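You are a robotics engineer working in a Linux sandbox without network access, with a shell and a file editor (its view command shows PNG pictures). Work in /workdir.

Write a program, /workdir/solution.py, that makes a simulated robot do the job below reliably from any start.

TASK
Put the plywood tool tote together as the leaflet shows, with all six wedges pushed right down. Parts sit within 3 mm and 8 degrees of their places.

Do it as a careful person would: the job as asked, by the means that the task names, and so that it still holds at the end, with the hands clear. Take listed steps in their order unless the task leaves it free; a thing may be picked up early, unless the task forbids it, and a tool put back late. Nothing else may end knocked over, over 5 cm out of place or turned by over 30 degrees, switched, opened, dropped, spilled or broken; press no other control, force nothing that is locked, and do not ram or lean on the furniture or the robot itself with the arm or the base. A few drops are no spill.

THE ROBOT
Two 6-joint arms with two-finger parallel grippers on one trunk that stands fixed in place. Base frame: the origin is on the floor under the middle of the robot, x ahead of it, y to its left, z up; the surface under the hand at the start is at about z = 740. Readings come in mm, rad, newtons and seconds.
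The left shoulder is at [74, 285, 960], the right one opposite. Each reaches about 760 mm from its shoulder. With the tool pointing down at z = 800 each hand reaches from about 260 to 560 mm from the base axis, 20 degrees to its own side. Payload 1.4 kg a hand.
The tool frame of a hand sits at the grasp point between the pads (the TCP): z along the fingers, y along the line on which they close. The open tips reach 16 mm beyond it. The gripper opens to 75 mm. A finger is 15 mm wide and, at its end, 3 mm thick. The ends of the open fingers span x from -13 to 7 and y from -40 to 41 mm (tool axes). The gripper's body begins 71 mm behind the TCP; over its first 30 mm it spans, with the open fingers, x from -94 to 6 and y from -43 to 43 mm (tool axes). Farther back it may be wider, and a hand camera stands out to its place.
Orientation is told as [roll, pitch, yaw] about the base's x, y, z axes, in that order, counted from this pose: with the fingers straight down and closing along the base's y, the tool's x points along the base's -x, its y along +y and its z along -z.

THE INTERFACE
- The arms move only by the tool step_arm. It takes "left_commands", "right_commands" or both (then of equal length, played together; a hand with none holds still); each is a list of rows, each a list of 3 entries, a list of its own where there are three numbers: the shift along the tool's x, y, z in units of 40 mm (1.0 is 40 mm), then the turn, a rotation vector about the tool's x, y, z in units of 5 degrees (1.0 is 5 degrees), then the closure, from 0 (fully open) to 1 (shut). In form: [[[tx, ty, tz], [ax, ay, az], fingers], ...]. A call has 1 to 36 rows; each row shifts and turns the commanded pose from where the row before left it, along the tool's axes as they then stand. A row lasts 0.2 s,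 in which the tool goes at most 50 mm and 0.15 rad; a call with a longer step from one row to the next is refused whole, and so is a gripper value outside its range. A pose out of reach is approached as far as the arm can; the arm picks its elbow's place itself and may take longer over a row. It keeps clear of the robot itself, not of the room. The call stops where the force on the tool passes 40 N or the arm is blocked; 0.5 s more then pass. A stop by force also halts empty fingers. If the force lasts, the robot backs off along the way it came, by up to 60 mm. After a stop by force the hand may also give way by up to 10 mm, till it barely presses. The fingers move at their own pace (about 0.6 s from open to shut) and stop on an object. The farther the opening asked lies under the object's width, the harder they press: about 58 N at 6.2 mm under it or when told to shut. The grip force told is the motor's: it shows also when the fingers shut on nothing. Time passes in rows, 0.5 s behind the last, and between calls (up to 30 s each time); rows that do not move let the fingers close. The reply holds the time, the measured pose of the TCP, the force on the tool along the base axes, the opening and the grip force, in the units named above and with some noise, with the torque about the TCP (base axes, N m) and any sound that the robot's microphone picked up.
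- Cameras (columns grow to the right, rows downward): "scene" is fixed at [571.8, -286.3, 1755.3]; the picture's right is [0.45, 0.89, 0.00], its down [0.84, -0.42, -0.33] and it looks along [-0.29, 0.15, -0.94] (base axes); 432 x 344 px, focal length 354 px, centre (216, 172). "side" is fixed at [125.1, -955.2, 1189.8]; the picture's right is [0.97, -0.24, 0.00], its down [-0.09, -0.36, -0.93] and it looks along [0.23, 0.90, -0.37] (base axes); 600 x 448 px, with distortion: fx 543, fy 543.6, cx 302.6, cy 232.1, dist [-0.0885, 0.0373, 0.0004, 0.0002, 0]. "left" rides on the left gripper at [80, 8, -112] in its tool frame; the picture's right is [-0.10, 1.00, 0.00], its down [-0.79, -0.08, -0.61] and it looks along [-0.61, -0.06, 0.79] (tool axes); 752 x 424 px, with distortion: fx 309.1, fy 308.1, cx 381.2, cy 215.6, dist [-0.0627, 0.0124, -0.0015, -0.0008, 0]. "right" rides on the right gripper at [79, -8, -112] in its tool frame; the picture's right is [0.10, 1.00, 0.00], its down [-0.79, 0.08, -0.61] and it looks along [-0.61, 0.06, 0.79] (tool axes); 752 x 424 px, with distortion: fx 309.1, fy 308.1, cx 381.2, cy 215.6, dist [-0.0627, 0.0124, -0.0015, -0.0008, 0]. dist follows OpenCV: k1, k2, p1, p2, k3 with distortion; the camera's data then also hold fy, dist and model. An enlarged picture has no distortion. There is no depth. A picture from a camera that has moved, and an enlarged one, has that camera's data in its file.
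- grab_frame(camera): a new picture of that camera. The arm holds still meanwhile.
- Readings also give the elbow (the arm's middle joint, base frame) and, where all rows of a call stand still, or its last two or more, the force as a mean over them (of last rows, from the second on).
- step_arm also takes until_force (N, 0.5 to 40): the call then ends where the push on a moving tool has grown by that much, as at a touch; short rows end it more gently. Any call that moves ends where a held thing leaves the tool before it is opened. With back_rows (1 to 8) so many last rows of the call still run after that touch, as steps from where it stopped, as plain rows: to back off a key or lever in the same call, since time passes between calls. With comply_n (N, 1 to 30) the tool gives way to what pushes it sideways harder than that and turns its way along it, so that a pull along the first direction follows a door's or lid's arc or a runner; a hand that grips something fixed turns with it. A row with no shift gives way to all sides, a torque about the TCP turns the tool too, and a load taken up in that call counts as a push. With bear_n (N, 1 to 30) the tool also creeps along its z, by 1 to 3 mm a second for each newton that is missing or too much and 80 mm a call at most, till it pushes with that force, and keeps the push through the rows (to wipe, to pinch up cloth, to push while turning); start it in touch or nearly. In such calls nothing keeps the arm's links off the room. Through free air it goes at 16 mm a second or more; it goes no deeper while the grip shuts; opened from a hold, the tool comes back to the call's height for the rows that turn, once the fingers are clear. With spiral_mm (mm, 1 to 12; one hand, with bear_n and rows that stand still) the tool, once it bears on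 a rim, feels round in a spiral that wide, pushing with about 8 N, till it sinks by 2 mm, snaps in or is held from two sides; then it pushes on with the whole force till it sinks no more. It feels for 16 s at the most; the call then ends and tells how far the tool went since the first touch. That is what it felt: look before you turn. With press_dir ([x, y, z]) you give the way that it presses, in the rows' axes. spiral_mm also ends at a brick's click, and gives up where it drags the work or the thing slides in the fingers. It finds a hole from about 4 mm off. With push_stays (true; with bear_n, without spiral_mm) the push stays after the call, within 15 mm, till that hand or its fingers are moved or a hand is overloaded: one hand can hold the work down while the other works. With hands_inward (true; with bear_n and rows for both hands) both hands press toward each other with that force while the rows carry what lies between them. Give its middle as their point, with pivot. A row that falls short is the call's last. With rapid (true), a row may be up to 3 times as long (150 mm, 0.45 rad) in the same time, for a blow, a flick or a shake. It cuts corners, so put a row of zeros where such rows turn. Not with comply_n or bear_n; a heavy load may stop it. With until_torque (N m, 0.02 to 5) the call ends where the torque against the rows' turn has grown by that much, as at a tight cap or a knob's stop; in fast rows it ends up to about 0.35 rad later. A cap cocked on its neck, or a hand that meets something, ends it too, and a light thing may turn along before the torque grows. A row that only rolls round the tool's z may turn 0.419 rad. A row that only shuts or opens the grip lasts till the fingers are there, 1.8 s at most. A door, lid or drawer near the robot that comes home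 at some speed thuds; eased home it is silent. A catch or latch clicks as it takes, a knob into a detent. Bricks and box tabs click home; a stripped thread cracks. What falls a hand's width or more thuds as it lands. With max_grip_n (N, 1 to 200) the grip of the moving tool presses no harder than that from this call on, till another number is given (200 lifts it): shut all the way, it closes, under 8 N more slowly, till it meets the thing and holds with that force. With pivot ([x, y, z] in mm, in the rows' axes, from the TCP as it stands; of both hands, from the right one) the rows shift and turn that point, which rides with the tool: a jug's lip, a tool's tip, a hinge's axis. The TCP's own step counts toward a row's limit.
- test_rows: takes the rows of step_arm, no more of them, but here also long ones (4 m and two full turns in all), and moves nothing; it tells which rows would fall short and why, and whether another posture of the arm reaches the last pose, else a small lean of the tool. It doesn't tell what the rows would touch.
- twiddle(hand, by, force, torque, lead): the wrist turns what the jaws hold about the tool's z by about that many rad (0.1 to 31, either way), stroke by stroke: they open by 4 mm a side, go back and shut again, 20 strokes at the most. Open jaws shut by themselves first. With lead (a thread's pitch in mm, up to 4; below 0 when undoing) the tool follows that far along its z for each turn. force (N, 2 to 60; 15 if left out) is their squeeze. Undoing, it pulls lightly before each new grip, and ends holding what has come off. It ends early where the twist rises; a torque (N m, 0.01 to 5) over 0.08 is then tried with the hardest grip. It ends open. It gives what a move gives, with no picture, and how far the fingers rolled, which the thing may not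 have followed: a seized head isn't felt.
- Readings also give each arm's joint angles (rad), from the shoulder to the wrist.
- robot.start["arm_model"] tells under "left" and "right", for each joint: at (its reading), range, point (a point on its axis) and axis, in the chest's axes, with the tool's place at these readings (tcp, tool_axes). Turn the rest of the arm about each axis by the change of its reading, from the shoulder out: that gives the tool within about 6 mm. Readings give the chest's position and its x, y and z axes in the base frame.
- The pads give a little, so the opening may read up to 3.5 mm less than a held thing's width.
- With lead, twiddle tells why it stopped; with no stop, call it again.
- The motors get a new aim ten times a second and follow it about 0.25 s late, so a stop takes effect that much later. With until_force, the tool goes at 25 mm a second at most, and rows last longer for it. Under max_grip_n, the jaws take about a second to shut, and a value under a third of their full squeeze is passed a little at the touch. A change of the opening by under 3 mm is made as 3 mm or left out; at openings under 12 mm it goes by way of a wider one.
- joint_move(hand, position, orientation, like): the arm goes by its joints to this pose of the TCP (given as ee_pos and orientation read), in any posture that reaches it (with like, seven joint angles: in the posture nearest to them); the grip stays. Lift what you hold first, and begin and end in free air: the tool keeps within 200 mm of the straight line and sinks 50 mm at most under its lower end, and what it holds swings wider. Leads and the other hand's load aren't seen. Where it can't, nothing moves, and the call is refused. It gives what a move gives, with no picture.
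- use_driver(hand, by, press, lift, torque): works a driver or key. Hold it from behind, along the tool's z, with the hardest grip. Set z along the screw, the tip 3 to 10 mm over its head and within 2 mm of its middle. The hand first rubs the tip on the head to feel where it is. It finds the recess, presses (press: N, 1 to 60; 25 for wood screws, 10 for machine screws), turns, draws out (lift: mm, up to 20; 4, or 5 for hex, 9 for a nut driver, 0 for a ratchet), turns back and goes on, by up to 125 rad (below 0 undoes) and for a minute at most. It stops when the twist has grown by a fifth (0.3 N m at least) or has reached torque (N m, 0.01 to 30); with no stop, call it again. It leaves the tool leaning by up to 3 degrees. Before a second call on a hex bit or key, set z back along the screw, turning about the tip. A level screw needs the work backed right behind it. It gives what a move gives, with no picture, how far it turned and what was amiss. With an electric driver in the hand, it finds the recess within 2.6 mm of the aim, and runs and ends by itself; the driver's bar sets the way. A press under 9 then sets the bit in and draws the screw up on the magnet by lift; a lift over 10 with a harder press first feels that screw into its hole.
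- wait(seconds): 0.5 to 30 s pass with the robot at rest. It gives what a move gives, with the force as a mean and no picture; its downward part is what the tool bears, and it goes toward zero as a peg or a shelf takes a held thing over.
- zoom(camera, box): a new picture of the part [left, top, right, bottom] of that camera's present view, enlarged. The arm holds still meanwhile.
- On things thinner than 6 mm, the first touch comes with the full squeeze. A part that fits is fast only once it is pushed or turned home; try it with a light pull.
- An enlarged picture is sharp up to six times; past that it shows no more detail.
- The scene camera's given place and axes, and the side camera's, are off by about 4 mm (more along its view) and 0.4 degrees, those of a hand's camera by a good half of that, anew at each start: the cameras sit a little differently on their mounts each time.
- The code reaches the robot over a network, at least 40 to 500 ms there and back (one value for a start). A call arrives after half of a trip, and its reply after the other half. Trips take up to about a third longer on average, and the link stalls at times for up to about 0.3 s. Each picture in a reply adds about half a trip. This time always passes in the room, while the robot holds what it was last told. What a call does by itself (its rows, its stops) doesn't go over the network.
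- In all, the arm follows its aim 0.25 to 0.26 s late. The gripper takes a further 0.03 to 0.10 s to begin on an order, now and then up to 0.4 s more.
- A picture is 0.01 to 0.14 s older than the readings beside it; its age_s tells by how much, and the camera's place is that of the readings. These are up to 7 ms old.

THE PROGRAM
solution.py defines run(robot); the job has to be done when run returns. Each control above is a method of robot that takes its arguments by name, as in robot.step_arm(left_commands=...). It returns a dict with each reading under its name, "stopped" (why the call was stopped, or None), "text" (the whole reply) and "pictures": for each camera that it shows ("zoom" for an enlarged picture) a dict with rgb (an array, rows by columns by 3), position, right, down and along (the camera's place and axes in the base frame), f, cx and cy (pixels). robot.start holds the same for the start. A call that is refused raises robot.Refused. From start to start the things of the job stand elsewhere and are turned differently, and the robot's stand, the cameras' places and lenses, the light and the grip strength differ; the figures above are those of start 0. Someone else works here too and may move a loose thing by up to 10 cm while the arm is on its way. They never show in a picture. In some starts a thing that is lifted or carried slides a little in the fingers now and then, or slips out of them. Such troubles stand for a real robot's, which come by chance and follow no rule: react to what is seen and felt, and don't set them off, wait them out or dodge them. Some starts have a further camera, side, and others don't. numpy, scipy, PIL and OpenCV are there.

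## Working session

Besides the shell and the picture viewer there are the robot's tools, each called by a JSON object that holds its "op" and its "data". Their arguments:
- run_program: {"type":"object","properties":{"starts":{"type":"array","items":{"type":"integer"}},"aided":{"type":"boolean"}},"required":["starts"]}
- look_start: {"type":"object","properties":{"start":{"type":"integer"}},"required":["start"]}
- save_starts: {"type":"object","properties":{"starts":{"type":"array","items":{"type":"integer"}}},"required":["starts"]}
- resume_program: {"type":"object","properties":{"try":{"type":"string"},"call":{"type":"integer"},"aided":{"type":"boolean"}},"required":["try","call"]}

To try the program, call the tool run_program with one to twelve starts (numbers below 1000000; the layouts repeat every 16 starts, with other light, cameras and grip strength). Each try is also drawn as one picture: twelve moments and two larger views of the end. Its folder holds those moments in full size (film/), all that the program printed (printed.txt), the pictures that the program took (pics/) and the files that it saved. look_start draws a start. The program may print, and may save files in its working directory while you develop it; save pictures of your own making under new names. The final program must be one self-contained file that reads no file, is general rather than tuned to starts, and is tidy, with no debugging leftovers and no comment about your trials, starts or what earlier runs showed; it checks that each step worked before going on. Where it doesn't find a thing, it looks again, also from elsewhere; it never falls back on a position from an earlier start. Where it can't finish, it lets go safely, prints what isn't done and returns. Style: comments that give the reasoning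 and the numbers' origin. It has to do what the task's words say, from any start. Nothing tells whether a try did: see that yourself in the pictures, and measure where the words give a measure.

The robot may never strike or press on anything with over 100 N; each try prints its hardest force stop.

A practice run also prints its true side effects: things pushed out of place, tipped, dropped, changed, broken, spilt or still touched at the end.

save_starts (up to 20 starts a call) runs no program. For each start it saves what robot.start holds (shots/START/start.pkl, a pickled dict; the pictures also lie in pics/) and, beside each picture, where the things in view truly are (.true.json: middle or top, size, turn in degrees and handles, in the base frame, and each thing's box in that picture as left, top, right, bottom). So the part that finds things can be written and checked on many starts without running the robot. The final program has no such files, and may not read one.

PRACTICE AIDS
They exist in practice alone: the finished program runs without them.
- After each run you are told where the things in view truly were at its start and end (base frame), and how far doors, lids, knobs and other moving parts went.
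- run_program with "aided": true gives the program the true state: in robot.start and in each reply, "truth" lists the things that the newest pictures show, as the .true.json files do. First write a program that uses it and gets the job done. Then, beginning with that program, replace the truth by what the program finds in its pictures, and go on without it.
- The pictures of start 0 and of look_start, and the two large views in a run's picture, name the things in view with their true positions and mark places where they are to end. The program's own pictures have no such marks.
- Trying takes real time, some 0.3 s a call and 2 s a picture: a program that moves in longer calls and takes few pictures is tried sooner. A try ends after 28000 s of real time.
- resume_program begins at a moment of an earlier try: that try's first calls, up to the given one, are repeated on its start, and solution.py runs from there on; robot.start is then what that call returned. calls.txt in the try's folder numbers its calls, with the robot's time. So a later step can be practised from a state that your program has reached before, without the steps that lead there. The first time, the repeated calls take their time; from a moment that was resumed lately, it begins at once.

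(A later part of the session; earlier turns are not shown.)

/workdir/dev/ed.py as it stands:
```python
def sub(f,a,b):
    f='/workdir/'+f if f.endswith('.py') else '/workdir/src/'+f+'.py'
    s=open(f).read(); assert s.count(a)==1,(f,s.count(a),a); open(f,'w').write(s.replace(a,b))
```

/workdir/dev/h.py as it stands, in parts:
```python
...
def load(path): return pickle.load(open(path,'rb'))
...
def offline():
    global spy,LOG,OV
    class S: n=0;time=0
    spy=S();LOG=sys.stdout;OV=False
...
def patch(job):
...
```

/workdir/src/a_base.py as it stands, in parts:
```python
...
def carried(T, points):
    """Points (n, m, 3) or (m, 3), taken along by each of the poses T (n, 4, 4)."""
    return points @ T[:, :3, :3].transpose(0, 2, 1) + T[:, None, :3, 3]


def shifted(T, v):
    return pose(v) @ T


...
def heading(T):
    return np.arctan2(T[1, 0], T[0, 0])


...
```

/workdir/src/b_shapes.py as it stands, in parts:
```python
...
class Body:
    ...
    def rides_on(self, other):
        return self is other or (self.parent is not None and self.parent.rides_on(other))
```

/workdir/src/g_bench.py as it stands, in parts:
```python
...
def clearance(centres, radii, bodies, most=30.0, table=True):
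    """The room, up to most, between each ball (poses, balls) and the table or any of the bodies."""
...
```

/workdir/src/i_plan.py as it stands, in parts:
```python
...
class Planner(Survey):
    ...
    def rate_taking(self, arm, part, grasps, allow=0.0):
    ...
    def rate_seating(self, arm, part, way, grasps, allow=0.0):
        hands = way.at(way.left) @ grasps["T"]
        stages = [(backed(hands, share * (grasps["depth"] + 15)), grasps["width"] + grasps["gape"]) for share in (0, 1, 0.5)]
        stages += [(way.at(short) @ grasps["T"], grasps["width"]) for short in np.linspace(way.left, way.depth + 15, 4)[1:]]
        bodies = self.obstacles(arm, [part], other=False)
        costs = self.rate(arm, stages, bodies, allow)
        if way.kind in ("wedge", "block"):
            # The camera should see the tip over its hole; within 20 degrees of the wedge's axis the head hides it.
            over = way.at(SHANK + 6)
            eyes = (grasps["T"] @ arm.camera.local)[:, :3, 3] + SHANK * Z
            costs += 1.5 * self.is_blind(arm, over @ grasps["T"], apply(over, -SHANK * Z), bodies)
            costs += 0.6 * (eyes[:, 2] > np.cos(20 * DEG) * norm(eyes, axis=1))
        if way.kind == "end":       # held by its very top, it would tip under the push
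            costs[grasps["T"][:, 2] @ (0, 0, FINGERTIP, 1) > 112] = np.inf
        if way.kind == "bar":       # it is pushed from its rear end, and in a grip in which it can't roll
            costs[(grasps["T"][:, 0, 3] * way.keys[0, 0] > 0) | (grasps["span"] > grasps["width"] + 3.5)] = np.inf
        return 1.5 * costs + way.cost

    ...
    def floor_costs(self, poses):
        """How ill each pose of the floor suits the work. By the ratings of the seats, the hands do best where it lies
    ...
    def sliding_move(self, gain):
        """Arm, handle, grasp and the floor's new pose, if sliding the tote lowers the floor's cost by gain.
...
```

```bash
cd /workdir; cut -c1-220 runs/037_start56/log.txt | head -150
```

```text
[ 163  244.6] CHECKPOINT 163 cpu 1
[ 164  245.6]       route sag 0 False
[ 168  256.5]   fit 0168_1 s 0.5s floor:[-1.4,1.7,0.0][0.0,0.0,-0.2] block:[-11.0,-7.3,0.0][0.0,0.0,-1.5] rest:[-1.5,-0.6,0.0][0.0,0.0,-0.5] end:[-0.7,1.8,0.0][-0.3,-0.0,-0.4] | flo287/80 res66/36 bar230/35 hol16/12 wed2
[ 169  256.5]   fit 0169_2 s 0.1s  | flo167/90 blo149/69 res9/33 hol10/30 wed24/54 wed51/0
[ 170  256.5]   fit 0170_3 s 0.2s rest:[-5.6,-1.1,0.0][0.0,0.0,-0.3] | flo133/94 res68/28 bar366/28
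[ 171  256.5]   fit 0171_4 s 0.1s  | flo102/94 res68/78
[ 172  256.5]   fit 0172_5 s 0.1s  | flo137/72 hol252/95 wed24/50
[ 173  256.5]   fit 0173_6 s 0.2s holde:[-2.5,3.1,0.0][0.0,0.0,-0.1] | flo97/86 hol267/6 sid203/0 div123/7
[ 178  256.5]   fit 0178_7 s 0.1s  | flo178/90 hol233/70
[ 182  266.7]   fit 0182_8 r 0.3s right:[-0.1,0.5,1.1][0.2,0.0,0.1] | flo147/81 hol163/53
[ 184  268.9]       route sag 0 False
[ 186  276.4]   fit 0186_9 l 0.2s left:[0.6,0.1,1.4][-0.1,-0.1,-0.1] end:[-1.2,-1.1,0.0][0.4,-0.0,0.4] | flo178/76 hol176/58
[ 187  276.4]       route sag 0 False
[ 195  304.8]   fit 0195_0 l 0.2s  | flo97/82 hol198/56
[ 197  313.2]   fit 0197_1 r 0.1s floor:[1.2,-0.1,0.0][0.0,0.0,-0.2] | flo148/75 hol209/43
[ 197  313.2]     cand [ 515. -332.  786.] [ 0.07 -0.42  0.91] (699, 0.8526466380543634) [True, True, True] 188
[ 197  313.2]     cand [ 515. -332.  786.] [ 0.07 -0.42  0.91] (699, 0.8555078683834049) [True, True, True] 188
[ 197  313.2]     cand [ 515. -332.  786.] [ 0.07 -0.42  0.91] (699, 0.8540772532188842) [True, True, True] 188
[ 197  313.2]     cand [ 370. -287.  810.] [-0.98 -0.14 -0.1 ] (407, 0.32923832923832924) [False, False, False] 50
[ 197  313.2]     cand [ 363. -250.  816.] [-0.98 -0.15 -0.1 ] (414, 0.3309178743961353) [False, False, False] 49
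[ 197  313.2]     cand [ 515. -332.  786.] [ 0.07 -0.42  0.91] (699, 0.8555078683834049) [True, True, True] 188
[ 197  313.2]     cand [ 512. -177.  814.] [ 0.01  1.   -0.06] (366, 0.35792349726775957) [False, False, False] 41
[ 197  313.2]     cand [ 545. -177.  822.] [-0.   -1.    0.05] (353, 0.4164305949008499) [False, False, False] 40
[ 197  313.2]     cand [ 515. -332.  786.] [ 0.07 -0.42  0.91] (699, 0.8540772532188842) [True, True, True] 188
[ 197  313.2]     cand [ 515. -332.  786.] [ 0.07 -0.42  0.91] (699, 0.8540772532188842) [True, True, True] 188
[ 197  313.2]     cand [ 497. -406.  817.] [-0.23  0.97  0.03] (592, 0.19425675675675674) [False, False, False] 51
[ 197  313.2]     cand [ 508. -402.  818.] [-0.24  0.97  0.03] (597, 0.21273031825795644) [False, False, False] 51
[ 197  313.2] FOUND end [ 532. -398.  755.] [-0.   0.9  0.4]
[ 197  313.2] CHECKPOINT 197 cpu 24
[ 197  313.2] ===== holder [521. 281. 749.] part [ 532. -398.  755.] right 1.4 PASS w 23.2
[ 200  329.2]   fit 0200_2 r 0.2s block:[1.2,0.0,0.0][0.0,0.0,-0.1] end:[1.1,-0.6,-0.8][0.2,0.1,0.1] end:[-1.2,0.3,0.0][-0.1,0.0,0.3] | flo92/89 hol21/52
[ 202  331.8]   fit 0202_3 r 0.2s  | flo62/92
[ 204  334.5]   fit 0204_4 r 0.2s end:[0.4,1.2,-0.0][-0.0,0.0,0.2] end:[-1.1,0.4,0.0][-0.1,0.0,0.2] | flo63/97
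[ 204  334.5] take miss 0.42 [ 0.37 -0.61 -0.94  0.06  0.02  0.  ]
[ 206  337.3]   fit 0206_5 r 0.2s  | flo41/88 hol12/58
[ 206  337.3] take miss 0.53 [-0.   -0.73  0.48  0.22 -0.09  0.2 ]
[ 207  338.6] gap 22.8
[ 209  340.7]   fit 0209_6 r 0.2s  | flo79/92 end146/93
[ 209  340.7]      in hand [0.1 0.3 0.4 0.4 0.2 0.7] (146, 0.9315068493150684)
[ 209  340.7]   PASSING [ 489. -115. 1062.] [ 8. 20. 79. 40. 47. -0.] w 9.0
[ 212  350.9]   fit 0212_7 r 0.1s  | end146/93
[ 212  350.9]      in hand [0.2 0.3 0.6 0.3 0.2 0.7] (146, 0.9315068493150684)
[ 212  350.9]       route sag 0 False
[ 215  356.5]   fit 0215_8 l 0.0s holde:[1.1,0.2,0.0][0.0,0.0,0.2] | end99/81
[ 217  358.8]   fit 0217_9 l 0.0s  | end158/77
[ 219  362.4]   fit 0219_0 l 0.0s  | end82/84
[ 219  362.4] take miss 1.38 [2.7  0.52 0.06 0.07 0.22 0.03]
[ 222  367.1]   fit 0222_1 l 0.0s  | end75/88
[ 222  367.1] take miss 0.28 [-0.39  0.41  0.   -0.06 -0.22 -0.27]
[ 223  368.3] gap 8.5
[ 226  370.9]   fit 0226_2 l 0.0s  | end67/78
[ 226  370.9]      in hand [-0.7 -0.1  0.1  0.2 -0.4 -0.2] (67, 0.7761194029850746)
[ 227  373.9] CHECKPOINT 227 cpu 29
[ 227  373.9]       route sag 1 False
[ 229  377.4]   fit 0229_3 l 0.2s  | flo67/79 res11/45 end71/80
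[ 229  377.4]      in hand [-0.5 -0.2 -0.   0.2 -0.2  0. ] (71, 0.8028169014084507)
[ 230  379.4]   way holder left 0 ask 0.0
[ 231  379.4]   fit 0231_4 l 0.2s  | flo80/81 res13/54 end71/83
[ 231  379.4]      in hand [-0.6 -0.2  0.1  0.3 -0.2 -0. ] (71, 0.8309859154929577)
[ 231  379.4]    at [39.8 38.8] [[-1.9, 1.5, 0.0], [-1.9, 1.7, 0.0]] [ 0.1 -0.9  0.1] bias [ 0.  -0.  -0.  -0.1  0.  -0. ]
[ 233  382.2]   fit 0233_5 l 0.2s rest:[-0.9,-0.5,0.0][0.0,0.0,-0.1] | flo79/81 res13/46 end71/73
[ 233  382.2]      in hand [-0.4 -0.1 -0.1  0.1 -0.1  0.2] (71, 0.7323943661971831)
[ 233  382.2]    at [23.2 23. ] [[0.3, -0.9, 0.0], [0.3, -0.6, 0.0]] [-0.1 -0.2  0.2] bias [ 0.  -0.  -0.  -0.1  0.  -0. ]
[ 235  385.1]   fit 0235_6 l 0.2s  | flo74/81 res14/50 end70/69
[ 235  385.1]      in hand [-0.4 -0.1 -0.1  0.1 -0.1  0.2] (70, 0.6857142857142857)
[ 235  385.1]    at [11.6 11.3] [[-0.6, -0.3, 0.0], [-0.6, -0.1, 0.0]] [-0.1 -0.3  0.1] bias [ 0.  -0.  -0.  -0.1  0.  -0. ]
[ 237  387.7]   fit 0237_7 l 0.1s end:[0.3,1.0,-0.4][0.5,-0.3,0.4] | flo73/81 res14/50 end75/83
[ 237  387.7]      in hand [-0.8 -0.3 -0.2  0.6  0.   0. ] (75, 0.8266666666666667)
[ 237  387.7]    at [0.2 0.3] [[1.3, -1.8, 0.0], [1.3, -1.3, 0.0]] [0.6 0.1 0.5] bias [ 0.  -0.  -0.  -0.1  0.  -0. ]
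[ 241  392.5]   fit 0241_8 l 0.2s floor:[1.0,0.8,0.0][0.0,0.0,0.4] end:[0.1,-0.2,0.7][-0.1,-0.1,-1.1] | flo97/79 end103/84
[ 241  392.5]    left at [0.7 0.8] [[1.6, -1.4, 0.0], [1.6, -1.9, 0.0]] [ 0.5  0.1 -0.5] (103, 0.8446601941747572)
[ 241  392.5] CHECKPOINT 241 cpu 30
[ 241  392.5] ===== end [ 525. -179.  740.] part [521. 283. 749.] left 1.3 PASS w 9.0
[ 241  392.5]       route sag 0 False
[ 243  397.3]   fit 0243_9 l 0.2s rest:[-1.0,0.3,0.0][0.0,0.0,-1.1] holde:[1.0,0.4,0.0][0.0,0.0,0.1] end:[1.0,0.7,0.0][0.1,-0.0,-0.2] end:[0.7,0.8,0.0][-0.0,0.0,-0.2] | flo97/81 res13/46 end77/83
[ 245  399.7]   fit 0245_0 l 0.2s floor:[-0.7,-1.4,0.0][0.0,0.0,-0.0] rest:[-0.9,-0.9,0.0][0.0,0.0,0.4] holde:[-0.4,-1.4,0.0][0.0,0.0,-0.1] end:[-0.7,-1.4,0.0][0.0,-0.0,0.0] end:[-0.2,-1.4,-0.0][-0.0,0.0,-0.1] | flo93/77
[ 248  405.0]   fit 0248_1 l 0.1s  | flo71/77 end75/71
[ 248  405.0] take miss 0.82 [ 0.98 -1.23 -0.95 -0.02 -0.06 -0.  ]
[ 249  406.3] gap 8.5
[ 251  408.3]   fit 0251_2 l 0.1s end:[0.2,1.4,-0.2][0.6,-0.3,0.4] | flo72/81 res14/57 end64/73
[ 251  408.3]      in hand [ 0.5  0.1 -0.7  0.7  0.1 -0.3] (64, 0.734375)
[ 251  408.3]   PASSING [ 441.   17. 1102.] [-19.   9.  98.  19. -69.  87.] w 9.0
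[ 251  408.3]       route sag 1 False
[ 253  414.1]   fit 0253_3 l 0.0s block:[-0.6,-0.8,0.0][0.0,0.0,0.5] end:[1.4,0.0,2.2][-0.7,-0.8,0.2] | end66/71
[ 253  414.1]   fit 0253_4 l 0.0s  | end69/75
[ 253  414.1]      in hand [ 1.2  0.1 -0.6  0.8 -0.1 -0.6] (69, 0.7536231884057971)
[ 256  419.6]   fit 0256_5 r 0.1s holde:[-0.8,-0.6,0.0][0.0,0.0,-0.1] right:[-0.6,-0.3,1.1][0.3,-0.1,-0.0] end:[-0.8,0.8,0.0][-0.3,0.0,0.7] | wed55/58 end82/73
[ 258  422.0]   fit 0258_6 r 0.1s  | end84/71
[ 261  427.7]   fit 0261_7 r 0.1s block:[-0.2,-1.4,0.0][0.0,0.0,0.0] | flo14/79 end89/74
[ 261  427.7] take miss 0.5 [ 0.9  -0.44 -0.65  0.04  0.35  0.02]
[ 262  429.1] gap 8.5
[ 265  431.9]   fit 0265_8 r 0.1s end:[3.0,0.6,-0.6][0.1,-0.7,0.8] | flo14/79 end73/77
[ 265  431.9]      in hand [-0.8  0.2 -2.6 -0.2  1.2  0.6] (73, 0.7671232876712328)
[ 266  437.8] CHECKPOINT 266 cpu 35
[ 266  437.8]       route sag 1 False
[ 268  441.5]   fit 0268_9 r 0.1s rest:[3.3,-1.1,0.0][0.0,0.0,1.8] holde:[-2.0,-1.4,0.0][0.0,0.0,-0.6] | flo35/100 end73/82
[ 268  441.5]      in hand [-0.9  0.1 -2.7 -0.1  1.1  0.4] (73, 0.821917808219178)
[ 268  441.5]       route sag 0 True
[ 270  447.4] TROUBLE the right hand hasn't got to its aim
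[ 270  447.4] CHECKPOINT 270 cpu 37
[ 273  452.1]   fit 0273_0 rl 0.3s floor:[-1.2,0.0,0.0][0.0,0.0,-0.1] block:[0.4,1.3,0.0][0.0,0.0,0.6] rest:[-0.4,1.4,0.0][0.0,0.0,0.5] holde:[1.4,0.7,0.0][0.0,0.0,0.2] left:[1.0,0.1,-0.2][0.0,-0.0,0.1] right:[-1.4,-0.8,
[ 273  452.1]      in hand [-4.2  0.1 -4.6 -0.3  3.2  0.4] (229, 0.9039301310043668)
[ 275  460.6]       route sag 0 True
[ 278  465.9]   fit 0278_1 s 0.2s holde:[-0.9,1.3,0.0][0.0,0.0,0.2] | flo286/77 wed24/54
[ 279  465.9]   fit 0279_2 s 0.1s  | flo187/87 blo149/96 wed24/50
[ 280  465.9]   fit 0280_3 s 0.1s  | flo160/93 res68/78 div29/59
[ 281  465.9]   fit 0281_4 s 0.1s  | flo137/69 hol252/95 wed24/50
[ 282  465.9]   fit 0282_5 s 0.1s  | flo206/78 hol233/94
[ 282  465.9] CHECKPOINT 282 cpu 39
[ 282  465.9]       route sag 1 False
[ 284  471.1]   fit 0284_6 r 0.1s floor:[1.4,0.5,0.0][0.0,0.0,0.5] end:[-0.6,-1.0,-1.0][-0.4,0.3,0.0] | flo38/100 end72/81
[ 284  471.1]      in hand [-4.1  0.1 -4.8 -0.2  3.2  0.3] (72, 0.8055555555555556)
[ 284  471.1]       route sag 0 True
[ 285  476.3]   way end left 0 ask 0.0
[ 285  476.3]       route sag 0 True
[ 288  488.2]   fit 0288_7 l 0.2s holde:[1.5,-0.3,0.0][0.0,0.0,-0.1] | flo204/86
[ 288  488.2] doubt with other 0.3207516679943063
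[ 292  492.0]   fit 0292_8 rl 0.3s  | flo263/89 end189/88
[ 292  492.0]      in hand [-4.   0.2 -4.5 -0.3  3.   0.2] (189, 0.8835978835978836)
[ 292  492.0]    at [59.7 60.3] [[0.0, 22.8, -28.3], [0.0, 22.6, -32.4]] [-3.9  0.7 -0.7] bias [0. 0. 0. 0. 0. 0.]
[ 293  495.6] TROUBLE the hand has met something
[ 293  495.6] CHECKPOINT 293 cpu 45
[ 299  501.6]   fit 0299_9 rl 0.3s end:[2.2,-0.5,0.0][0.3,0.0,-0.3] end:[-2.8,-0.4,0.0][-0.2,1.3,0.2] | flo145/95 res31/52 end32/38 end211/84
[ 299  501.6]      in hand [-4.4  0.2 -4.  -0.1  1.6  0.3] (211, 0.8436018957345972)
[ 301  510.0]       route sag 0 True
[ 306  516.9]   fit 0306_0 s 0.2s floor:[-1.5,0.5,0.0][0.0,0.0,0.2] end:[-1.9,0.9,0.0][-0.8,0.0,0.0] | flo286/80 wed24/50
[ 307  516.9]   fit 0307_1 s 0.1s  | flo187/90 blo149/97 wed24/46
[ 308  516.9]   fit 0308_2 s 0.1s  | flo162/93 res68/78
[ 309  516.9]   fit 0309_3 s 0.1s  | flo137/69 hol252/96 wed24/50
[ 310  516.9]   fit 0310_4 s 0.1s  | flo206/77 hol234/91
[ 310  516.9] CHECKPOINT 310 cpu 48
[ 312  521.5]   fit 0312_5 r 0.2s rest:[-0.8,0.6,0.0][0.0,0.0,0.3] holde:[-1.2,0.3,0.0][0.0,0.0,-0.2] holde:[1.3,0.1,0.0][0.0,0.0,0.5] end:[-1.0,0.5,0.0][0.3,0.0,0.6] end:[-0.6,-1.2,0.2][-0.4,0.5,0.0] | flo57/91 hol14/50
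[ 312  521.5]   fit 0312_6 r 0.1s  | flo57/91 hol14/50 end78/78
[ 312  521.5]      in hand [-3.2 -0.2 -8.3 -0.3  0.3  0.2] (78, 0.782051282051282)
[ 313  523.4]   way holder left 0 ask 0.0
[ 314  523.4]   fit 0314_7 r 0.1s holde:[-1.1,0.7,0.0][0.0,0.0,-0.7] | flo61/95 end77/66
[ 314  523.4]   fit 0314_8 r 0.1s  | flo61/93 end75/80
[ 314  523.4]      in hand [-4.5  0.  -6.  -0.2 -4.7  0.8] (75, 0.8)
[ 314  523.4]    at [39.4 34.5] [[-7.7, -1.1, -0.0], [-7.9, -0.2, -0.0]] [ 0.7 -4.7  0.8] bias [0. 0. 0. 0. 0. 0.]
[ 316  526.5]   fit 0316_9 r 0.2s floor:[1.1,0.2,0.0][0.0,0.0,0.3] rest:[0.7,-1.1,0.0][0.0,0.0,-0.0] holde:[0.2,-1.3,0.0][0.0,0.0,-0.1] | flo40/98 end76/75
[ 316  526.5]      in hand [-4.6 -0.1 -6.1 -0.2 -4.7  0.8] (76, 0.75)
[ 316  526.5]    at [23.  23.4] [[0.9, 1.8, -0.0], [0.9, 2.2, -0.0]] [0.2 0.4 0.3] bias [0. 0. 0. 0. 0. 0.]
[ 318  529.2]   fit 0318_0 r 0.2s rest:[-0.2,1.3,0.0][0.0,0.0,0.1] holde:[0.2,1.1,0.0][0.0,0.0,0.1] end:[0.1,-1.8,-0.0][-0.9,-0.1,0.3] | flo36/100 end76/76
[ 318  529.2]      in hand [-4.6 -0.1 -6.1 -0.3 -4.9  0.9] (76, 0.7631578947368421)
[ 318  529.2]    at [18.6 18.4] [[-0.2, -0.7, -0.0], [-0.2, -0.7, -0.0]] [ 0.3 -0.2  0. ] bias [0. 0. 0. 0. 0. 0.]
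[ 320  531.8]   fit 0320_1 r 0.1s end:[-0.1,-1.4,0.0][-0.8,0.0,0.3] | flo32/97 end75/75
[ 320  531.8]      in hand [-4.6 -0.  -6.1 -0.2 -4.9  0.8] (75, 0.7466666666666667)
[ 320  531.8]    at [18.2 19.8] [[5.0, -0.9, -0.0], [5.0, -0.8, -0.0]] [0.3 1.5 0. ] bias [0. 0. 0. 0. 0. 0.]
[ 322  538.8]    stirred 2.5 [-5.1  0.2 -0. ]
[ 323  538.8]   fit 0323_2 r 0.2s end:[-0.3,-1.3,-0.5][-0.8,0.1,0.3] | flo39/100 end75/75
```

View /workdir/runs/037_start56/film.png

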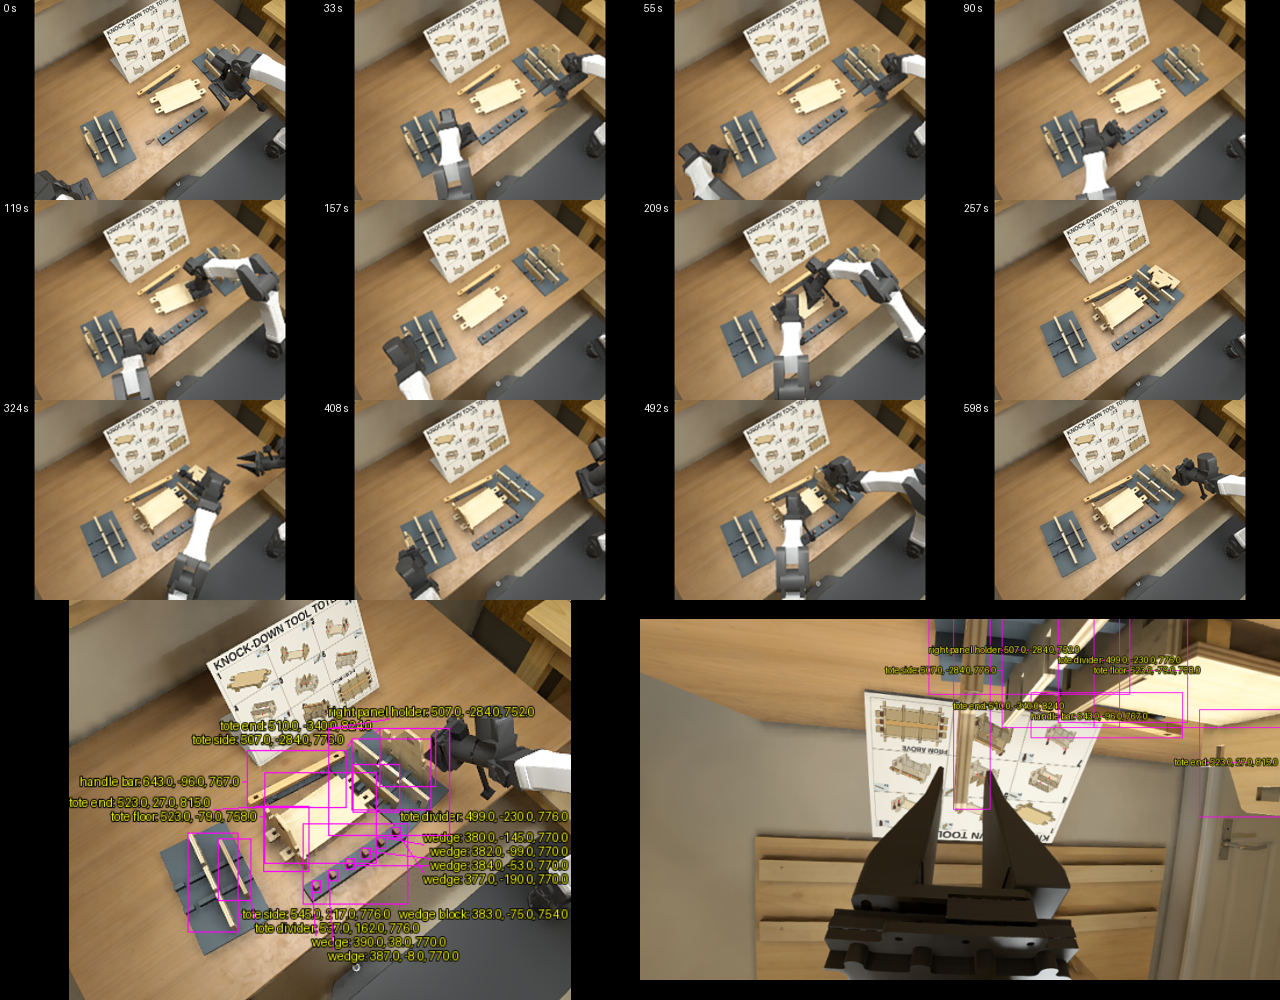

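```bash
cd /workdir/dev && cat > t62.py <<'EOF'
from h import *
offline()
b=load(sys.argv[1]);patch(b)
print(b.floor_costs(b.floor.T[None]))
for d in ((0,40),(0,80),(-30,60),(-60,80),(-100,80)):
    print(d,b.floor_costs(shifted(b.floor.T,(*d,0))[None]))
for g in (2.5,.2):
    m=b.sliding_move(g);print(m and (m[0].side,m[1].name,m[3][:3,3]))
for arm in b.arms:
    r=b.rate_taking(arm,b.floor,GRASPS[FLOOR],.3);print(arm.side,np.sort(r)[:5])
for t in b.things: print(t.name,t.T[:3,3].round(),round(heading(t.T)/DEG))
EOF
python t62.py ../runs/037_start56/ck_241.pkl
```

```text
[21.09]
(0, 40) [11.34]
(0, 80) [16.55]
(-30, 60) [13.43]
(-60, 80) [64.67]
(-100, 80) [65.26]
None
None
left [inf inf inf inf inf]
right [inf inf inf inf inf]
floor [524. -74. 740.] 90
block [384. -71. 740.] 87
rest [642. -90. 740.] 81
bar [642. -90. 767.] 81
holder [546. 222. 740.] -8
end [524.  30. 740.] 0
side [546. 222. 749.] -8
divider [538. 168. 749.] -8
holder [ 508. -278.  740.] -171
side [ 508. -278.  749.] -171
divider [ 500. -224.  749.] -171
leaflet [ 740. -250.  740.] 2
wedge [391.  46. 769.] -88
wedge [383. -94. 768.] 86
wedge [ 380. -140.  768.] 87
wedge [ 377. -186.  768.] 88
wedge [388.  -2. 768.] 87
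wedge [385. -48. 768.] 87
end [521. 283. 749.] 171
```

```bash
cd /workdir && cat > tmp/e3.py <<'EOF'
import sys; sys.path.insert(0,'/workdir/dev')
from ed import sub
sub('i_plan','''        if way.kind == "end":       # held by''','''        if way.kind in ("end", "bar"):      # these go in from the side, where something may stand
            path = np.array([way.at(short) for short in np.arange(0, way.depth + 30, 8)])
            points = carried(path, part.shape.outline[::3])
            strangers = [body for body in bodies if not body.rides_on(way.on)]
            costs += np.inf if clearance(points, np.zeros(points.shape[1]), strangers, table=False).min() < 0 else 0
        if way.kind == "end":       # held by''')
EOF
python tmp/e3.py; cd dev; (timeout 550 python t10.py 1 8 > ../tmp/a.txt 2>&1 &  timeout 550 python t10.py 1 9 > ../tmp/b.txt 2>&1; wait); cat ../tmp/a.txt ../tmp/b.txt | cut -c1-250
```

```text
[   0    0.0] SLIDE [ -7. 112.] 14 cost [11.1] 2.7 right floor 0.3
8 ta[397. 449.]:l1.3/0 bl:l6.1/45A2.5 SLIDE[ 521. -186.]-13>[514. -74.]1 re[ 559. -673.]:r4.3/-20A0.5 en:l1.8/-40 en:r1.7/-40 we:l5.3/-45A2.1 we:l4.9/-45A2.1 we:r3.0/35 we:r2.6/-55 si:r2.5/-40w57 si:l1.6/-40 di:l1.4/-40 di:r0.9/-30 ba:r1.5PASSw20 we:
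[   0    0.0] SLIDE [-18. -75.] 0 cost [2.6] 0.9 left floor 0.1
9 bl:l1.0/-15 bl:l1.5/-15 SLIDE[458. 159.]-0>[440.  84.]-0 en:l1.7/-40 en:r1.7/-40 we:r5.4/-45A2.1 we:r4.6/-45A2.1 we:l3.2/25 we:l2.7/35 si:l1.4/-30 si:r1.2/-30 di:r1.1/-30 di:l0.8/-20 ba:l1.6/0w20 we:l2.0/-40 we:r1.9/-35 136 s
```

```bash
cd /workdir && cat > dev/cfg.py <<'EOF'
OV='keep'
TROUBLES=10
DROP={33:('side',1,.5),41:('bar',1,.5)}
EOF
```

```text
(no output)
```

{"op": "run_program", "data": {"starts": [31,56,33,41]}}

```text
start 31: the program ran to its end; ended at 1205 s after 788 calls; force stops 0; side effects: none; picture: runs/038_start31/film.png
truly, at the start (base frame, mm): tote floor middle [448.0, -10.0, 758.0], turned -89.0 degrees; handle bar middle [607.0, 32.0, 767.0], turned -93.0 degrees; tote end middle [442.0, 402.0, 824.0], turned 9.0 degrees; tote side middle [450.0, 348.0, 776.0], turned 9.0 degrees; tote divider middle [459.0, 294.0, 776.0], turned 9.0 degrees; tote end middle [419.0, -345.0, 824.0], turned -13.0 degrees; tote side middle [431.0, -292.0, 776.0], turned -13.0 degrees; tote divider middle [444.0, -238.0, 776.0], turned -13.0 degrees; wedge middle [275.0, 140.0, 748.0], turned 123.0 degrees; wedge middle [320.0, 99.0, 770.0], turned -90.0 degrees; wedge middle [320.0, 53.0, 770.0], turned -90.0 degrees; wedge middle [320.0, 7.0, 770.0], turned -90.0 degrees; wedge middle [369.0, -42.0, 746.0], turned -122.0 degrees; wedge middle [292.0, -138.0, 763.0], turned -119.0 degrees; wedge block middle [320.0, 30.0, 754.0], turned -90.0 degrees; right panel holder middle [431.0, -292.0, 752.0], turned -103.0 degrees
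truly, at the end (base frame, mm): tote floor middle [446.0, -12.0, 758.0], turned -88.0 degrees; handle bar middle [445.0, -12.0, 866.0], turned -88.0 degrees; tote end middle [441.0, 93.0, 815.0], turned 2.0 degrees; tote side middle [390.0, -14.0, 803.0], turned -88.0 degrees; tote divider middle [444.0, 23.0, 803.0], turned 2.0 degrees; tote end middle [449.0, -116.0, 815.0], turned 2.0 degrees; tote side middle [501.0, -10.0, 803.0], turned 92.0 degrees; tote divider middle [446.0, -45.0, 803.0], turned 2.0 degrees; wedge middle [480.0, -127.0, 778.0], turned -88.0 degrees; wedge middle [411.0, 103.0, 778.0], turned -88.0 degrees; wedge middle [449.0, -128.0, 876.0], turned -88.0 degrees; wedge middle [441.0, 104.0, 876.0], turned -88.0 degrees; wedge middle [420.0, -129.0, 778.0], turned -88.0 degrees; wedge middle [472.0, 106.0, 778.0], turned 92.0 degrees
Hitch: stopped in row 5 (left hand): the held thing left the tool; the commanded pose is now the measured one.
The tote is together and all six wedges are down.

start 56: the program ran to its end; ended at 1141 s after 775 calls; force stops 0; side effects: none; picture: runs/038_start56/film.png
truly, at the start (base frame, mm): tote floor middle [520.0, -188.0, 758.0], turned 77.0 degrees; handle bar middle [651.0, -170.0, 767.0], turned -90.0 degrees; tote end middle [554.0, 271.0, 824.0], turned -9.0 degrees; tote side middle [545.0, 217.0, 776.0], turned -9.0 degrees; tote divider middle [537.0, 162.0, 776.0], turned -9.0 degrees; tote end middle [509.0, -530.0, 824.0], turned -2.0 degrees; tote side middle [511.0, -475.0, 776.0], turned -2.0 degrees; tote divider middle [513.0, -420.0, 776.0], turned -2.0 degrees; wedge middle [426.0, 56.0, 746.0], turned 80.0 degrees; wedge middle [392.0, -44.0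, 770.0], turned -92.0 degrees; wedge middle [391.0, -90.0, 770.0], turned -92.0 degrees; wedge middle [389.0, -136.0, 770.0], turned -92.0 degrees; wedge middle [388.0, -182.0, 770.0], turned -92.0 degrees; wedge middle [387.0, -228.0, 770.0], turned -92.0 degrees; wedge block middle [390.0, -113.0, 754.0], turned -92.0 degrees; right panel holder middle [511.0, -475.0, 752.0], turned -92.0 degrees
truly, at the end (base frame, mm): tote floor middle [505.0, -91.0, 758.0], turned 88.0 degrees; handle bar middle [504.0, -93.0, 866.0], turned -92.0 degrees; tote end middle [509.0, 13.0, 815.0], turned -2.0 degrees; tote side middle [449.0, -89.0, 803.0], turned -92.0 degrees; tote divider middle [506.0, -57.0, 803.0], turned -2.0 degrees; tote end middle [500.0, -196.0, 815.0], turned -2.0 degrees; tote side middle [560.0, -93.0, 803.0], turned 88.0 degrees; tote divider middle [503.0, -125.0, 803.0], turned -2.0 degrees; wedge middle [540.0, 24.0, 778.0], turned -92.0 degrees; wedge middle [499.0, -209.0, 876.0], turned -92.0 degrees; wedge middle [480.0, 26.0, 778.0], turned -92.0 degrees; wedge middle [509.0, 23.0, 876.0], turned -92.0 degrees; wedge middle [530.0, -209.0, 778.0], turned -92.0 degrees; wedge middle [470.0, -206.0, 778.0], turned -92.0 degrees
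Hitch: the floor is not where it should be.
The tote is together and all six wedges are down.

start 33: the program ran to its end; ended at 2084 s after 1280 calls; force stops 0; side effects: none; picture: runs/038_start33/film.png
truly, at the start (base frame, mm): tote floor middle [406.0, -15.0, 758.0], turned -97.0 degrees; handle bar middle [543.0, -81.0, 767.0], turned -87.0 degrees; tote end middle [425.0, 348.0, 824.0], turned -10.0 degrees; tote side middle [415.0, 294.0, 776.0], turned -10.0 degrees; tote divider middle [405.0, 240.0, 776.0], turned -10.0 degrees; tote end middle [391.0, -425.0, 824.0], turned -21.0 degrees; tote side middle [411.0, -374.0, 776.0], turned -21.0 degrees; tote divider middle [430.0, -322.0, 776.0], turned -21.0 degrees; wedge middle [239.0, 108.0, 763.0], turned 28.0 degrees; wedge middle [303.0, 80.0, 763.0], turned -132.0 degrees; wedge middle [315.0, 33.0, 748.0], turned 126.0 degrees; wedge middle [270.0, -43.0, 770.0], turned -90.0 degrees; wedge middle [270.0, -89.0, 770.0], turned -90.0 degrees; wedge middle [238.0, -121.0, 763.0], turned -159.0 degrees; wedge block middle [270.0, -20.0, 754.0], turned -90.0 degrees; left panel holder middle [415.0, 294.0, 752.0], turned -100.0 degrees
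truly, at the end (base frame, mm): tote floor middle [398.0, -9.0, 758.0], turned -88.0 degrees; handle bar middle [398.0, -10.0, 866.0], turned -89.0 degrees; tote end middle [395.0, 96.0, 815.0], turned 2.0 degrees; tote side middle [342.0, -10.0, 803.0], turned -88.0 degrees; tote divider middle [397.0, 26.0, 803.0], turned 2.0 degrees; tote end middle [401.0, -114.0, 815.0], turned 2.0 degrees; tote side middle [453.0, -7.0, 803.0], turned 92.0 degrees; tote divider middle [399.0, -43.0, 803.0], turned 2.0 degrees; wedge middle [400.0, -125.0, 876.0], turned 91.0 degrees; wedge middle [425.0, 108.0, 778.0], turned 92.0 degrees; wedge middle [365.0, 107.0, 778.0], turned 92.0 degrees; wedge middle [395.0, 107.0, 876.0], turned -88.0 degrees; wedge middle [432.0, -124.0, 778.0], turned -88.0 degrees; wedge middle [372.0, -126.0, 778.0], turned 92.0 degrees
Hitch: the wedge doesn't go in.
Hitch: the wedge doesn't go in.
Hitch: the wedge doesn't go in.
Hitch: the wedge doesn't go in.
Hitch: dev drop.
The tote is together and all six wedges are down.

start 41: the program ran to its end; ended at 1272 s after 817 calls; force stops 0; side effects: none; picture: runs/038_start41/film.png
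truly, at the start (base frame, mm): tote floor middle [456.0, 162.0, 758.0], turned -90.0 degrees; handle bar middle [597.0, 144.0, 767.0], turned -85.0 degrees; tote end middle [475.0, 483.0, 824.0], turned -6.0 degrees; tote side middle [470.0, 428.0, 776.0], turned -6.0 degrees; tote divider middle [464.0, 373.0, 776.0], turned -6.0 degrees; tote end middle [484.0, -283.0, 824.0], turned 32.0 degrees; tote side middle [454.0, -236.0, 776.0], turned 32.0 degrees; tote divider middle [425.0, -190.0, 776.0], turned 32.0 degrees; wedge middle [317.0, 186.0, 770.0], turned -90.0 degrees; wedge middle [316.0, 140.0, 770.0], turned -90.0 degrees; wedge middle [350.0, 73.0, 763.0], turned -125.0 degrees; wedge middle [316.0, 48.0, 770.0], turned -90.0 degrees; wedge middle [315.0, 2.0, 770.0], turned -90.0 degrees; wedge middle [287.0, -14.0, 763.0], turned -2.0 degrees; wedge block middle [316.0, 71.0, 754.0], turned -90.0 degrees; left panel holder middle [470.0, 428.0, 752.0], turned -96.0 degrees
truly, at the end (base frame, mm): tote floor middle [445.0, 83.0, 758.0], turned -93.0 degrees; handle bar middle [444.0, 82.0, 866.0], turned -93.0 degrees; tote end middle [450.0, 188.0, 815.0], turned -3.0 degrees; tote side middle [389.0, 87.0, 803.0], turned -93.0 degrees; tote divider middle [446.0, 117.0, 803.0], turned -3.0 degrees; tote end middle [439.0, -21.0, 815.0], turned -3.0 degrees; tote side middle [500.0, 81.0, 803.0], turned 87.0 degrees; tote divider middle [442.0, 49.0, 803.0], turned -3.0 degrees; wedge middle [481.0, 198.0, 778.0], turned -93.0 degrees; wedge middle [422.0, 201.0, 778.0], turned 87.0 degrees; wedge middle [409.0, -31.0, 778.0], turned -93.0 degrees; wedge middle [451.0, 198.0, 876.0], turned -93.0 degrees; wedge middle [437.0, -34.0, 876.0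], turned -93.0 degrees; wedge middle [468.0, -34.0, 778.0], turned 87.0 degrees
Hitch: the wedge doesn't go in.
Hitch: the floor is not where it should be.
Hitch: the left hand can't reach [461. 465. 932.].
The tote is together and all six wedges are down.
```

```bash
cd /workdir; cat sl lg; C=200 ./sl 038_start33 | head -120
```

```text
#!/bin/bash
# sl run [from] : very short log
W=130 /workdir/lg $1 ${2:-0} | grep -v -e "in hand" -e CHECKP -e " gap " -e "take miss" -e " way " | sed -e 's/\[\[/[/;s/\]\]/]/;s/doubt with other/d/' | awk '{ if ($0 ~ / at \[/ && $0 !~ /left at/) {s=$0; sub(/.* at /,"",s); sub(/\] .*/,"]",s); printf "%s", s} else if ($0 ~ /left at/) {s=$0; sub(/.*left at /,"",s); sub(/\] .*\(/,"] (",s); printf " left%s", s} else if ($0 ~ /\] d /) {s=$0; sub(/.*\] d /,"",s); printf " d%s ", s} else {printf "\n%s ", $0}}' | cut -c1-${C:-300}; echo
#!/bin/bash
# lg run [from-call] : short log
f=$(ls -d /workdir/runs/$1* | head -1)/log.txt
grep -v " fit " $f | grep -v " ran " | awk -v a=${2:-0} -F'[][ ]+' '($2+0>=a || $0 !~ /^\[/)' | cut -c1-${W:-150} | sed -e "s/  */ /g" -e "s/ bias.*//" -e "s/\(0\.[0-9][0-9]\)[0-9]*/\1/g"

[ 22 24.2] ===== block [263. 9. 768.] part [232. 115. 761.] left 0.9 left 0.0 ask 0.0 lean 0 w 12.0 
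[ 33 45.9] route sag 1 False [43.3][26.7][26.1][20.7]
[ 50 75.5] stirred 2.5 [ 2.5 -0.5 0. ] [13.9][-0.3] left[0.1] (41, 1.0)
[ 57 82.4] ===== block [264. 56. 768.] part [297. 86. 761.] left 0.9 left 0.0 ask 0.0 lean 15 w 12.0 
[ 57 82.4] route sag 0 False 
[ 68 100.0] route sag 1 False [40.9][26.9][25.4][11.9][0.2] left[0.1] (41, 1.0)
[ 86 122.1] ===== block [ 265. -128. 768.] part [ 232. -116. 761.] right 1.0 left 0.0 ask 0.0 lean 15 w 12.0 
[ 98 144.7] route sag 1 False [41.4][26.7][14.5][0.1] left[0.] (40, 1.0)
[ 115 167.8] ===== table [337. 505. 748.] part [308. 37. 748.] left 1.9 left 0 ask 0.0 lean 15 w 12.0 
[ 126 194.7] route sag 1 False [18.1][0.3] left[-0.5] (58, 0.98)
[ 138 210.5] ===== block [262. 100. 768.] part [334. 503. 748.] left 5.8 left 6.0 ask 1.7 lean 34 w 12.0 
[ 138 210.5] route sag 0 False 
[ 149 225.5] route sag 0 True [39.6][24.9][25.][13.3][6.9] left[7.9] (44, 0.81)
[ 169 256.3] PRESS left 4 lean 0 0.1 
[ 169 256.3] route sag 0 False  left[3.7] (51, 0.98) left[2.7] (50, 0.98)
[ 179 272.4] SLIDE [-0. 4.] 7 cost [1.5] 0.0 right floor 0.1 
[ 193 300.3] route sag 0 False 
[ 200 307.7] ===== end [ 396. -112. 740.] part [ 384. -420. 749.] right 1.8 left 0 ask 0.0 lean 20 w 9.0 
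[ 210 326.3] route sag 1 False 
[ 212 330.6] route sag 1 False 
[ 213 333.0] route sag 0 False  d0.20 [51. 51.3][43.5 43.4][6.9 7.5][-0.2 -0.1] left[0.4 0.5] (262, 0.83)
[ 238 370.1] ===== end [399. 97. 740.] part [419. 354. 749.] left 1.7 left 0 ask 0.0 lean 40 w 9.0 
[ 238 370.1] route sag 0 False 
[ 248 385.7] route sag 1 False 
[ 250 389.4] route sag 0 True 
[ 251 393.7] route sag 0 False  d0.22 [56.6 57.1][44.9 45.2][12.5 11.3][0.6 0.2] left[0.3 0.2] (214, 0.81)
[ 276 426.1] ===== wedge [426. 109. 776.] part [261. 55. 768.] left 6.1 left 0.0 ask 0.0 lean 5 w 16.0 
[ 276 426.1] route sag 0 False 
[ 277 460.0] route sag 0 False 
[ 289 478.5] route sag 1 False  d1.0881987097581904 [41.3][24.6][20.5]
[ 308 511.9] stirred 2.5 [-2.4 0.3 0. ] [12.2][-1.]
[ 317 521.1] route sag 0 True  left[-0.1] (18, 1.0)
[ 321 525.7] ===== wedge [362. 110. 776.] part [261. 102. 771.] left 4.8 left 0.0 ask 0.6 lean 25 w 16.0 
[ 321 525.7] route sag 0 False 
[ 336 582.8] route sag 1 False 
[ 339 590.1] route sag 0 True  d0.56 [34.3][24.9][13.7][0.4] left[0.8] (18, 1.0)
[ 360 615.2] ===== wedge [ 428. -117. 776.] part [262. -83. 768.] right 4.7 left 0.0 ask 0.0 lean 40 w 16.0 
[ 360 615.2] route sag 0 False 
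[ 371 643.1] route sag 1 False 
[ 375 649.6] route sag 0 False  d0.37 [42.7][25.5][20.7]
[ 390 674.4] stirred 2.5 [-2.4 -0.5 0. ] [20.8]
[ 394 681.6] stirred 3.5 [-1.3 -1.7 0. ] [20.9]
[ 398 688.7] stirred 5 [ 0.8 -1.7 0. ] [21.][28.5][20.9]
[ 409 704.6] stirred 2.5 [-3. -1.2 0. ] [20.9]
[ 413 711.9] stirred 3.5 [0.6 0.8 0. ] [20.9]
[ 417 719.1] stirred 5 [-0.2 1.7 0. ] [21.][25.1][28.5][21.1]
[ 430 735.6] stirred 2.5 [-2.5 -0.9 0. ] [20.8]
[ 434 743.0] stirred 3.5 [-0.9 1.5 0. ] [20.9]
[ 438 750.1] stirred 5 [-0.3 0.5 0. ] [20.8]
[ 440 750.1] TROUBLE the wedge doesn't go in  d0.73 [39.3][26.4][26.6][26.][20.5]
[ 482 811.6] stirred 2.5 [-3.4 -1. 0. ] [20.6]
[ 486 819.0] stirred 3.5 [0.7 0.1 0. ] [20.4]
[ 490 826.0] stirred 5 [-0.4 -0.4 0. ] [20.6][27.5][20.2]
[ 502 844.2] stirred 2.5 [-2. -0.8 0. ] [20.]
[ 506 851.4] stirred 3.5 [-1. 0.8 0. ] [20.1]
[ 510 858.5] stirred 5 [-0.9 1.9 0. ] [20.][28.1][20.6]
[ 521 874.5] stirred 2.5 [-3.5 -0.7 0. ] [20.6]
[ 525 881.7] stirred 3.5 [-0.8 2.1 0. ] [20.3]
[ 529 888.9] stirred 5 [-1.7 2.8 0. ] [20.3]
[ 531 888.9] TROUBLE the wedge doesn't go in 
[ 533 892.0] route sag 0 False [38.2][27.3][13.6][11.5] left[1.4] (46, 0.97) left[-0. -0.1] (122, 0.84)
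[ 567 939.5] route sag 0 True  left[1.5 1.1] (146, 0.78)
[ 570 944.6] ===== wedge [ 428. -120. 776.] part [264. -81. 769.] right 5.7 left 0.0 ask 0.0 lean 5 w 16.0 
[ 581 980.8] route sag 1 False  d2.039743848802922 [40.8][23.9][24.9][20.9]
[ 602 1013.4] stirred 2.5 [-1.2 -1.1 0. ] [20.7]
[ 606 1020.7] stirred 3.5 [-1.4 -1.7 0. ] [20.8]
[ 610 1028.0] stirred 5 [-0.8 1.7 0. ] [20.8][27.2][20.8]
[ 621 1044.0] stirred 2.5 [-3. -1.1 0. ] [20.8]
[ 625 1051.1] stirred 3.5 [-1.1 0.6 0. ] [20.8]
[ 629 1058.2] stirred 5 [-0.5 0.5 0. ] [20.8][28.2][20.7]
[ 641 1076.5] stirred 2.5 [-1.7 -1.4 0. ] [20.8]
[ 645 1083.8] stirred 3.5 [0.4 0.7 0. ] [20.7]
[ 649 1091.0] stirred 5 [0.6 1.7 0. ] [20.6]
[ 651 1091.0] TROUBLE the wedge doesn't go in  d1.9956854083026903 [40.5][25.5][24.2][21.5]
[ 686 1142.8] stirred 2.5 [-1.7 -0.7 0. ] [21.3]
[ 690 1150.2] stirred 3.5 [-2.7 -1.2 0. ] [21.5]
[ 694 1157.6] stirred 5 [-2.8 -1.4 0. ] [21.2][26.7][21.2]
[ 706 1175.7] stirred 2.5 [-1.8 -1.2 0. ] [21.3]
[ 710 1182.9] stirred 3.5 [-0.3 -0.3 0. ] [21.4]
[ 714 1190.0] stirred 5 [0.7 0.4 0. ] [21.1][28.1][28.2][28.5][21.3]
[ 731 1212.2] stirred 2.5 [-2.5 -0.6 0. ] [21.3]
[ 735 1219.5] stirred 3.5 [-0.8 -0.1 0. ] [21.2]
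[ 739 1226.9] stirred 5 [1.9 0.5 0. ] [21.2]
[ 741 1226.9] TROUBLE the wedge doesn't go in 
[ 743 1230.0] route sag 0 False [38.5][26.2][25.6][13.2][0.8] left[0.7] (40, 1.0) left[0.2 0.1] (132, 0.87)
[ 780 1287.8] route sag 0 False  left[3.5 3.2] (118, 0.81)
[ 794 1310.5] route sag 0 True  d0.23 [5.3 4.8][-0.1 0. ] left[-0. 0.1] (188, 0.89)
[ 811 1334.8] ===== wedge [ 428. -117. 776.] part [265. -83. 769.] right 4.9 left 8.2 ask 2.1 lean 45 w 16.0 
[ 811 1334.8] route sag 0 False 
[ 821 1367.3] route sag 1 False  d0.25 [40.4][24.7][21.1]
[ 839 1395.1] stirred 2.5 [-1.5 -0.6 0. ] [16.9][10.6] left[0.1] (71, 0.94)
[ 849 1402.3] PRESS right 12 lean 35 1.8 
[ 849 1402.3] route sag 0 True  left[-0.] (53, 1.0) left[-0.1] (53, 1.0)
[ 861 1426.2] ===== wedge [ 367. -119. 776.] part [ 266. -129. 768.] right 4.2 left 0.0 ask 0.0 lean 40 w 16.0 
[ 861 1426.2] route sag 0 True 
[ 873 1458.3] route sag 1 False  d0.34 [40.2][25.6][15.3][-0.2] left[1.3] (65, 0.98)
[ 898 1487.2] PRESS right 12 lean 40 2.1 
[ 898 1487.2] route sag 0 True  left[0.2] (53, 1.0) left[-0.1] (53, 1.0)
[ 909 1508.8] ===== side [448. -1. 776.] part [409. 300. 749.] left 1.4 left 0 ask 0.0 lean 30 w 9.0 
[ 920 1527.3] route sag 1 False 
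[ 921 1529.8] DEV DROP [453. 222. 903.] 
[ 922 1531.1] !! heard: thud 
[ 923 1532.2] TROUBLE dev drop 
[ 941 1566.7] cand [396. 163. 746.] [-0. -0.01 1. ] (514, 0.88) [True, True, True] 157 
[ 941 1566.7] cand [358. 124. 915.] [ 0.32 -0.28 0.91] (504, 0.39) [True, False, False] 65 
[ 941 1566.7] cand [369. 143. 822.] [-0.44 -0.51 0.74] (524, 0.35) [True, False, False] 57 
[ 941 1566.7] cand [383. 180. 765.] [ 0.01 -0.98 -0.2 ] (478, 0.28) [False, False, False] 53 
[ 941 1566.7] cand [609. 167. 760.] [-0.99 -0.03 -0.14] (540, 0.27) [False, False, False] 53 
[ 941 1566.7] cand [396. 163. 746.] [-0. -0.01 1. ] (513, 0.88) [True, True, True] 157 
[ 941 1566.7] cand [396. 163. 746.] [-0. -0.01 1. ] (513, 0.89) [True, True, True] 157 
[ 941 1566.7] cand [396. 163. 746.] [-0. -0.01 1. ] (513, 0.88) [True, True, True] 157 
[ 941 1566.7] cand [372. 127. 763.] [-0.01 1. 0.01] (352, 0.41) [False, False, False] 49 
[ 941 1566.7] cand [633. 176. 771.] [-1. 0. -0.07] (451, 0.32) [False, False, False] 44 
[ 941 1566.7] cand [558. 157. 764.] [-0.25 -0.96 0.08] (448, 0.22) [False, False, False] 34 
[ 941 1566.7] cand [571. 153. 764.] [-0.29 -0.96 0.04] (432, 0.21) [False, False, False] 32 
[ 941 1566.7] FOUND side [396. 136. 744.] [-0. 1. 0.] 
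[ 941 1566.7] ===== side [337. -4. 776.] part [396. 136. 744.] left 3.0 PASS w 11.5 
[ 956 1598.3] PASSING [ 224. 53. 1014.] [-63. -17. 116. 47. 8. 15.] w 9.0 
[ 956 1598.3] route sag 0 True 
```

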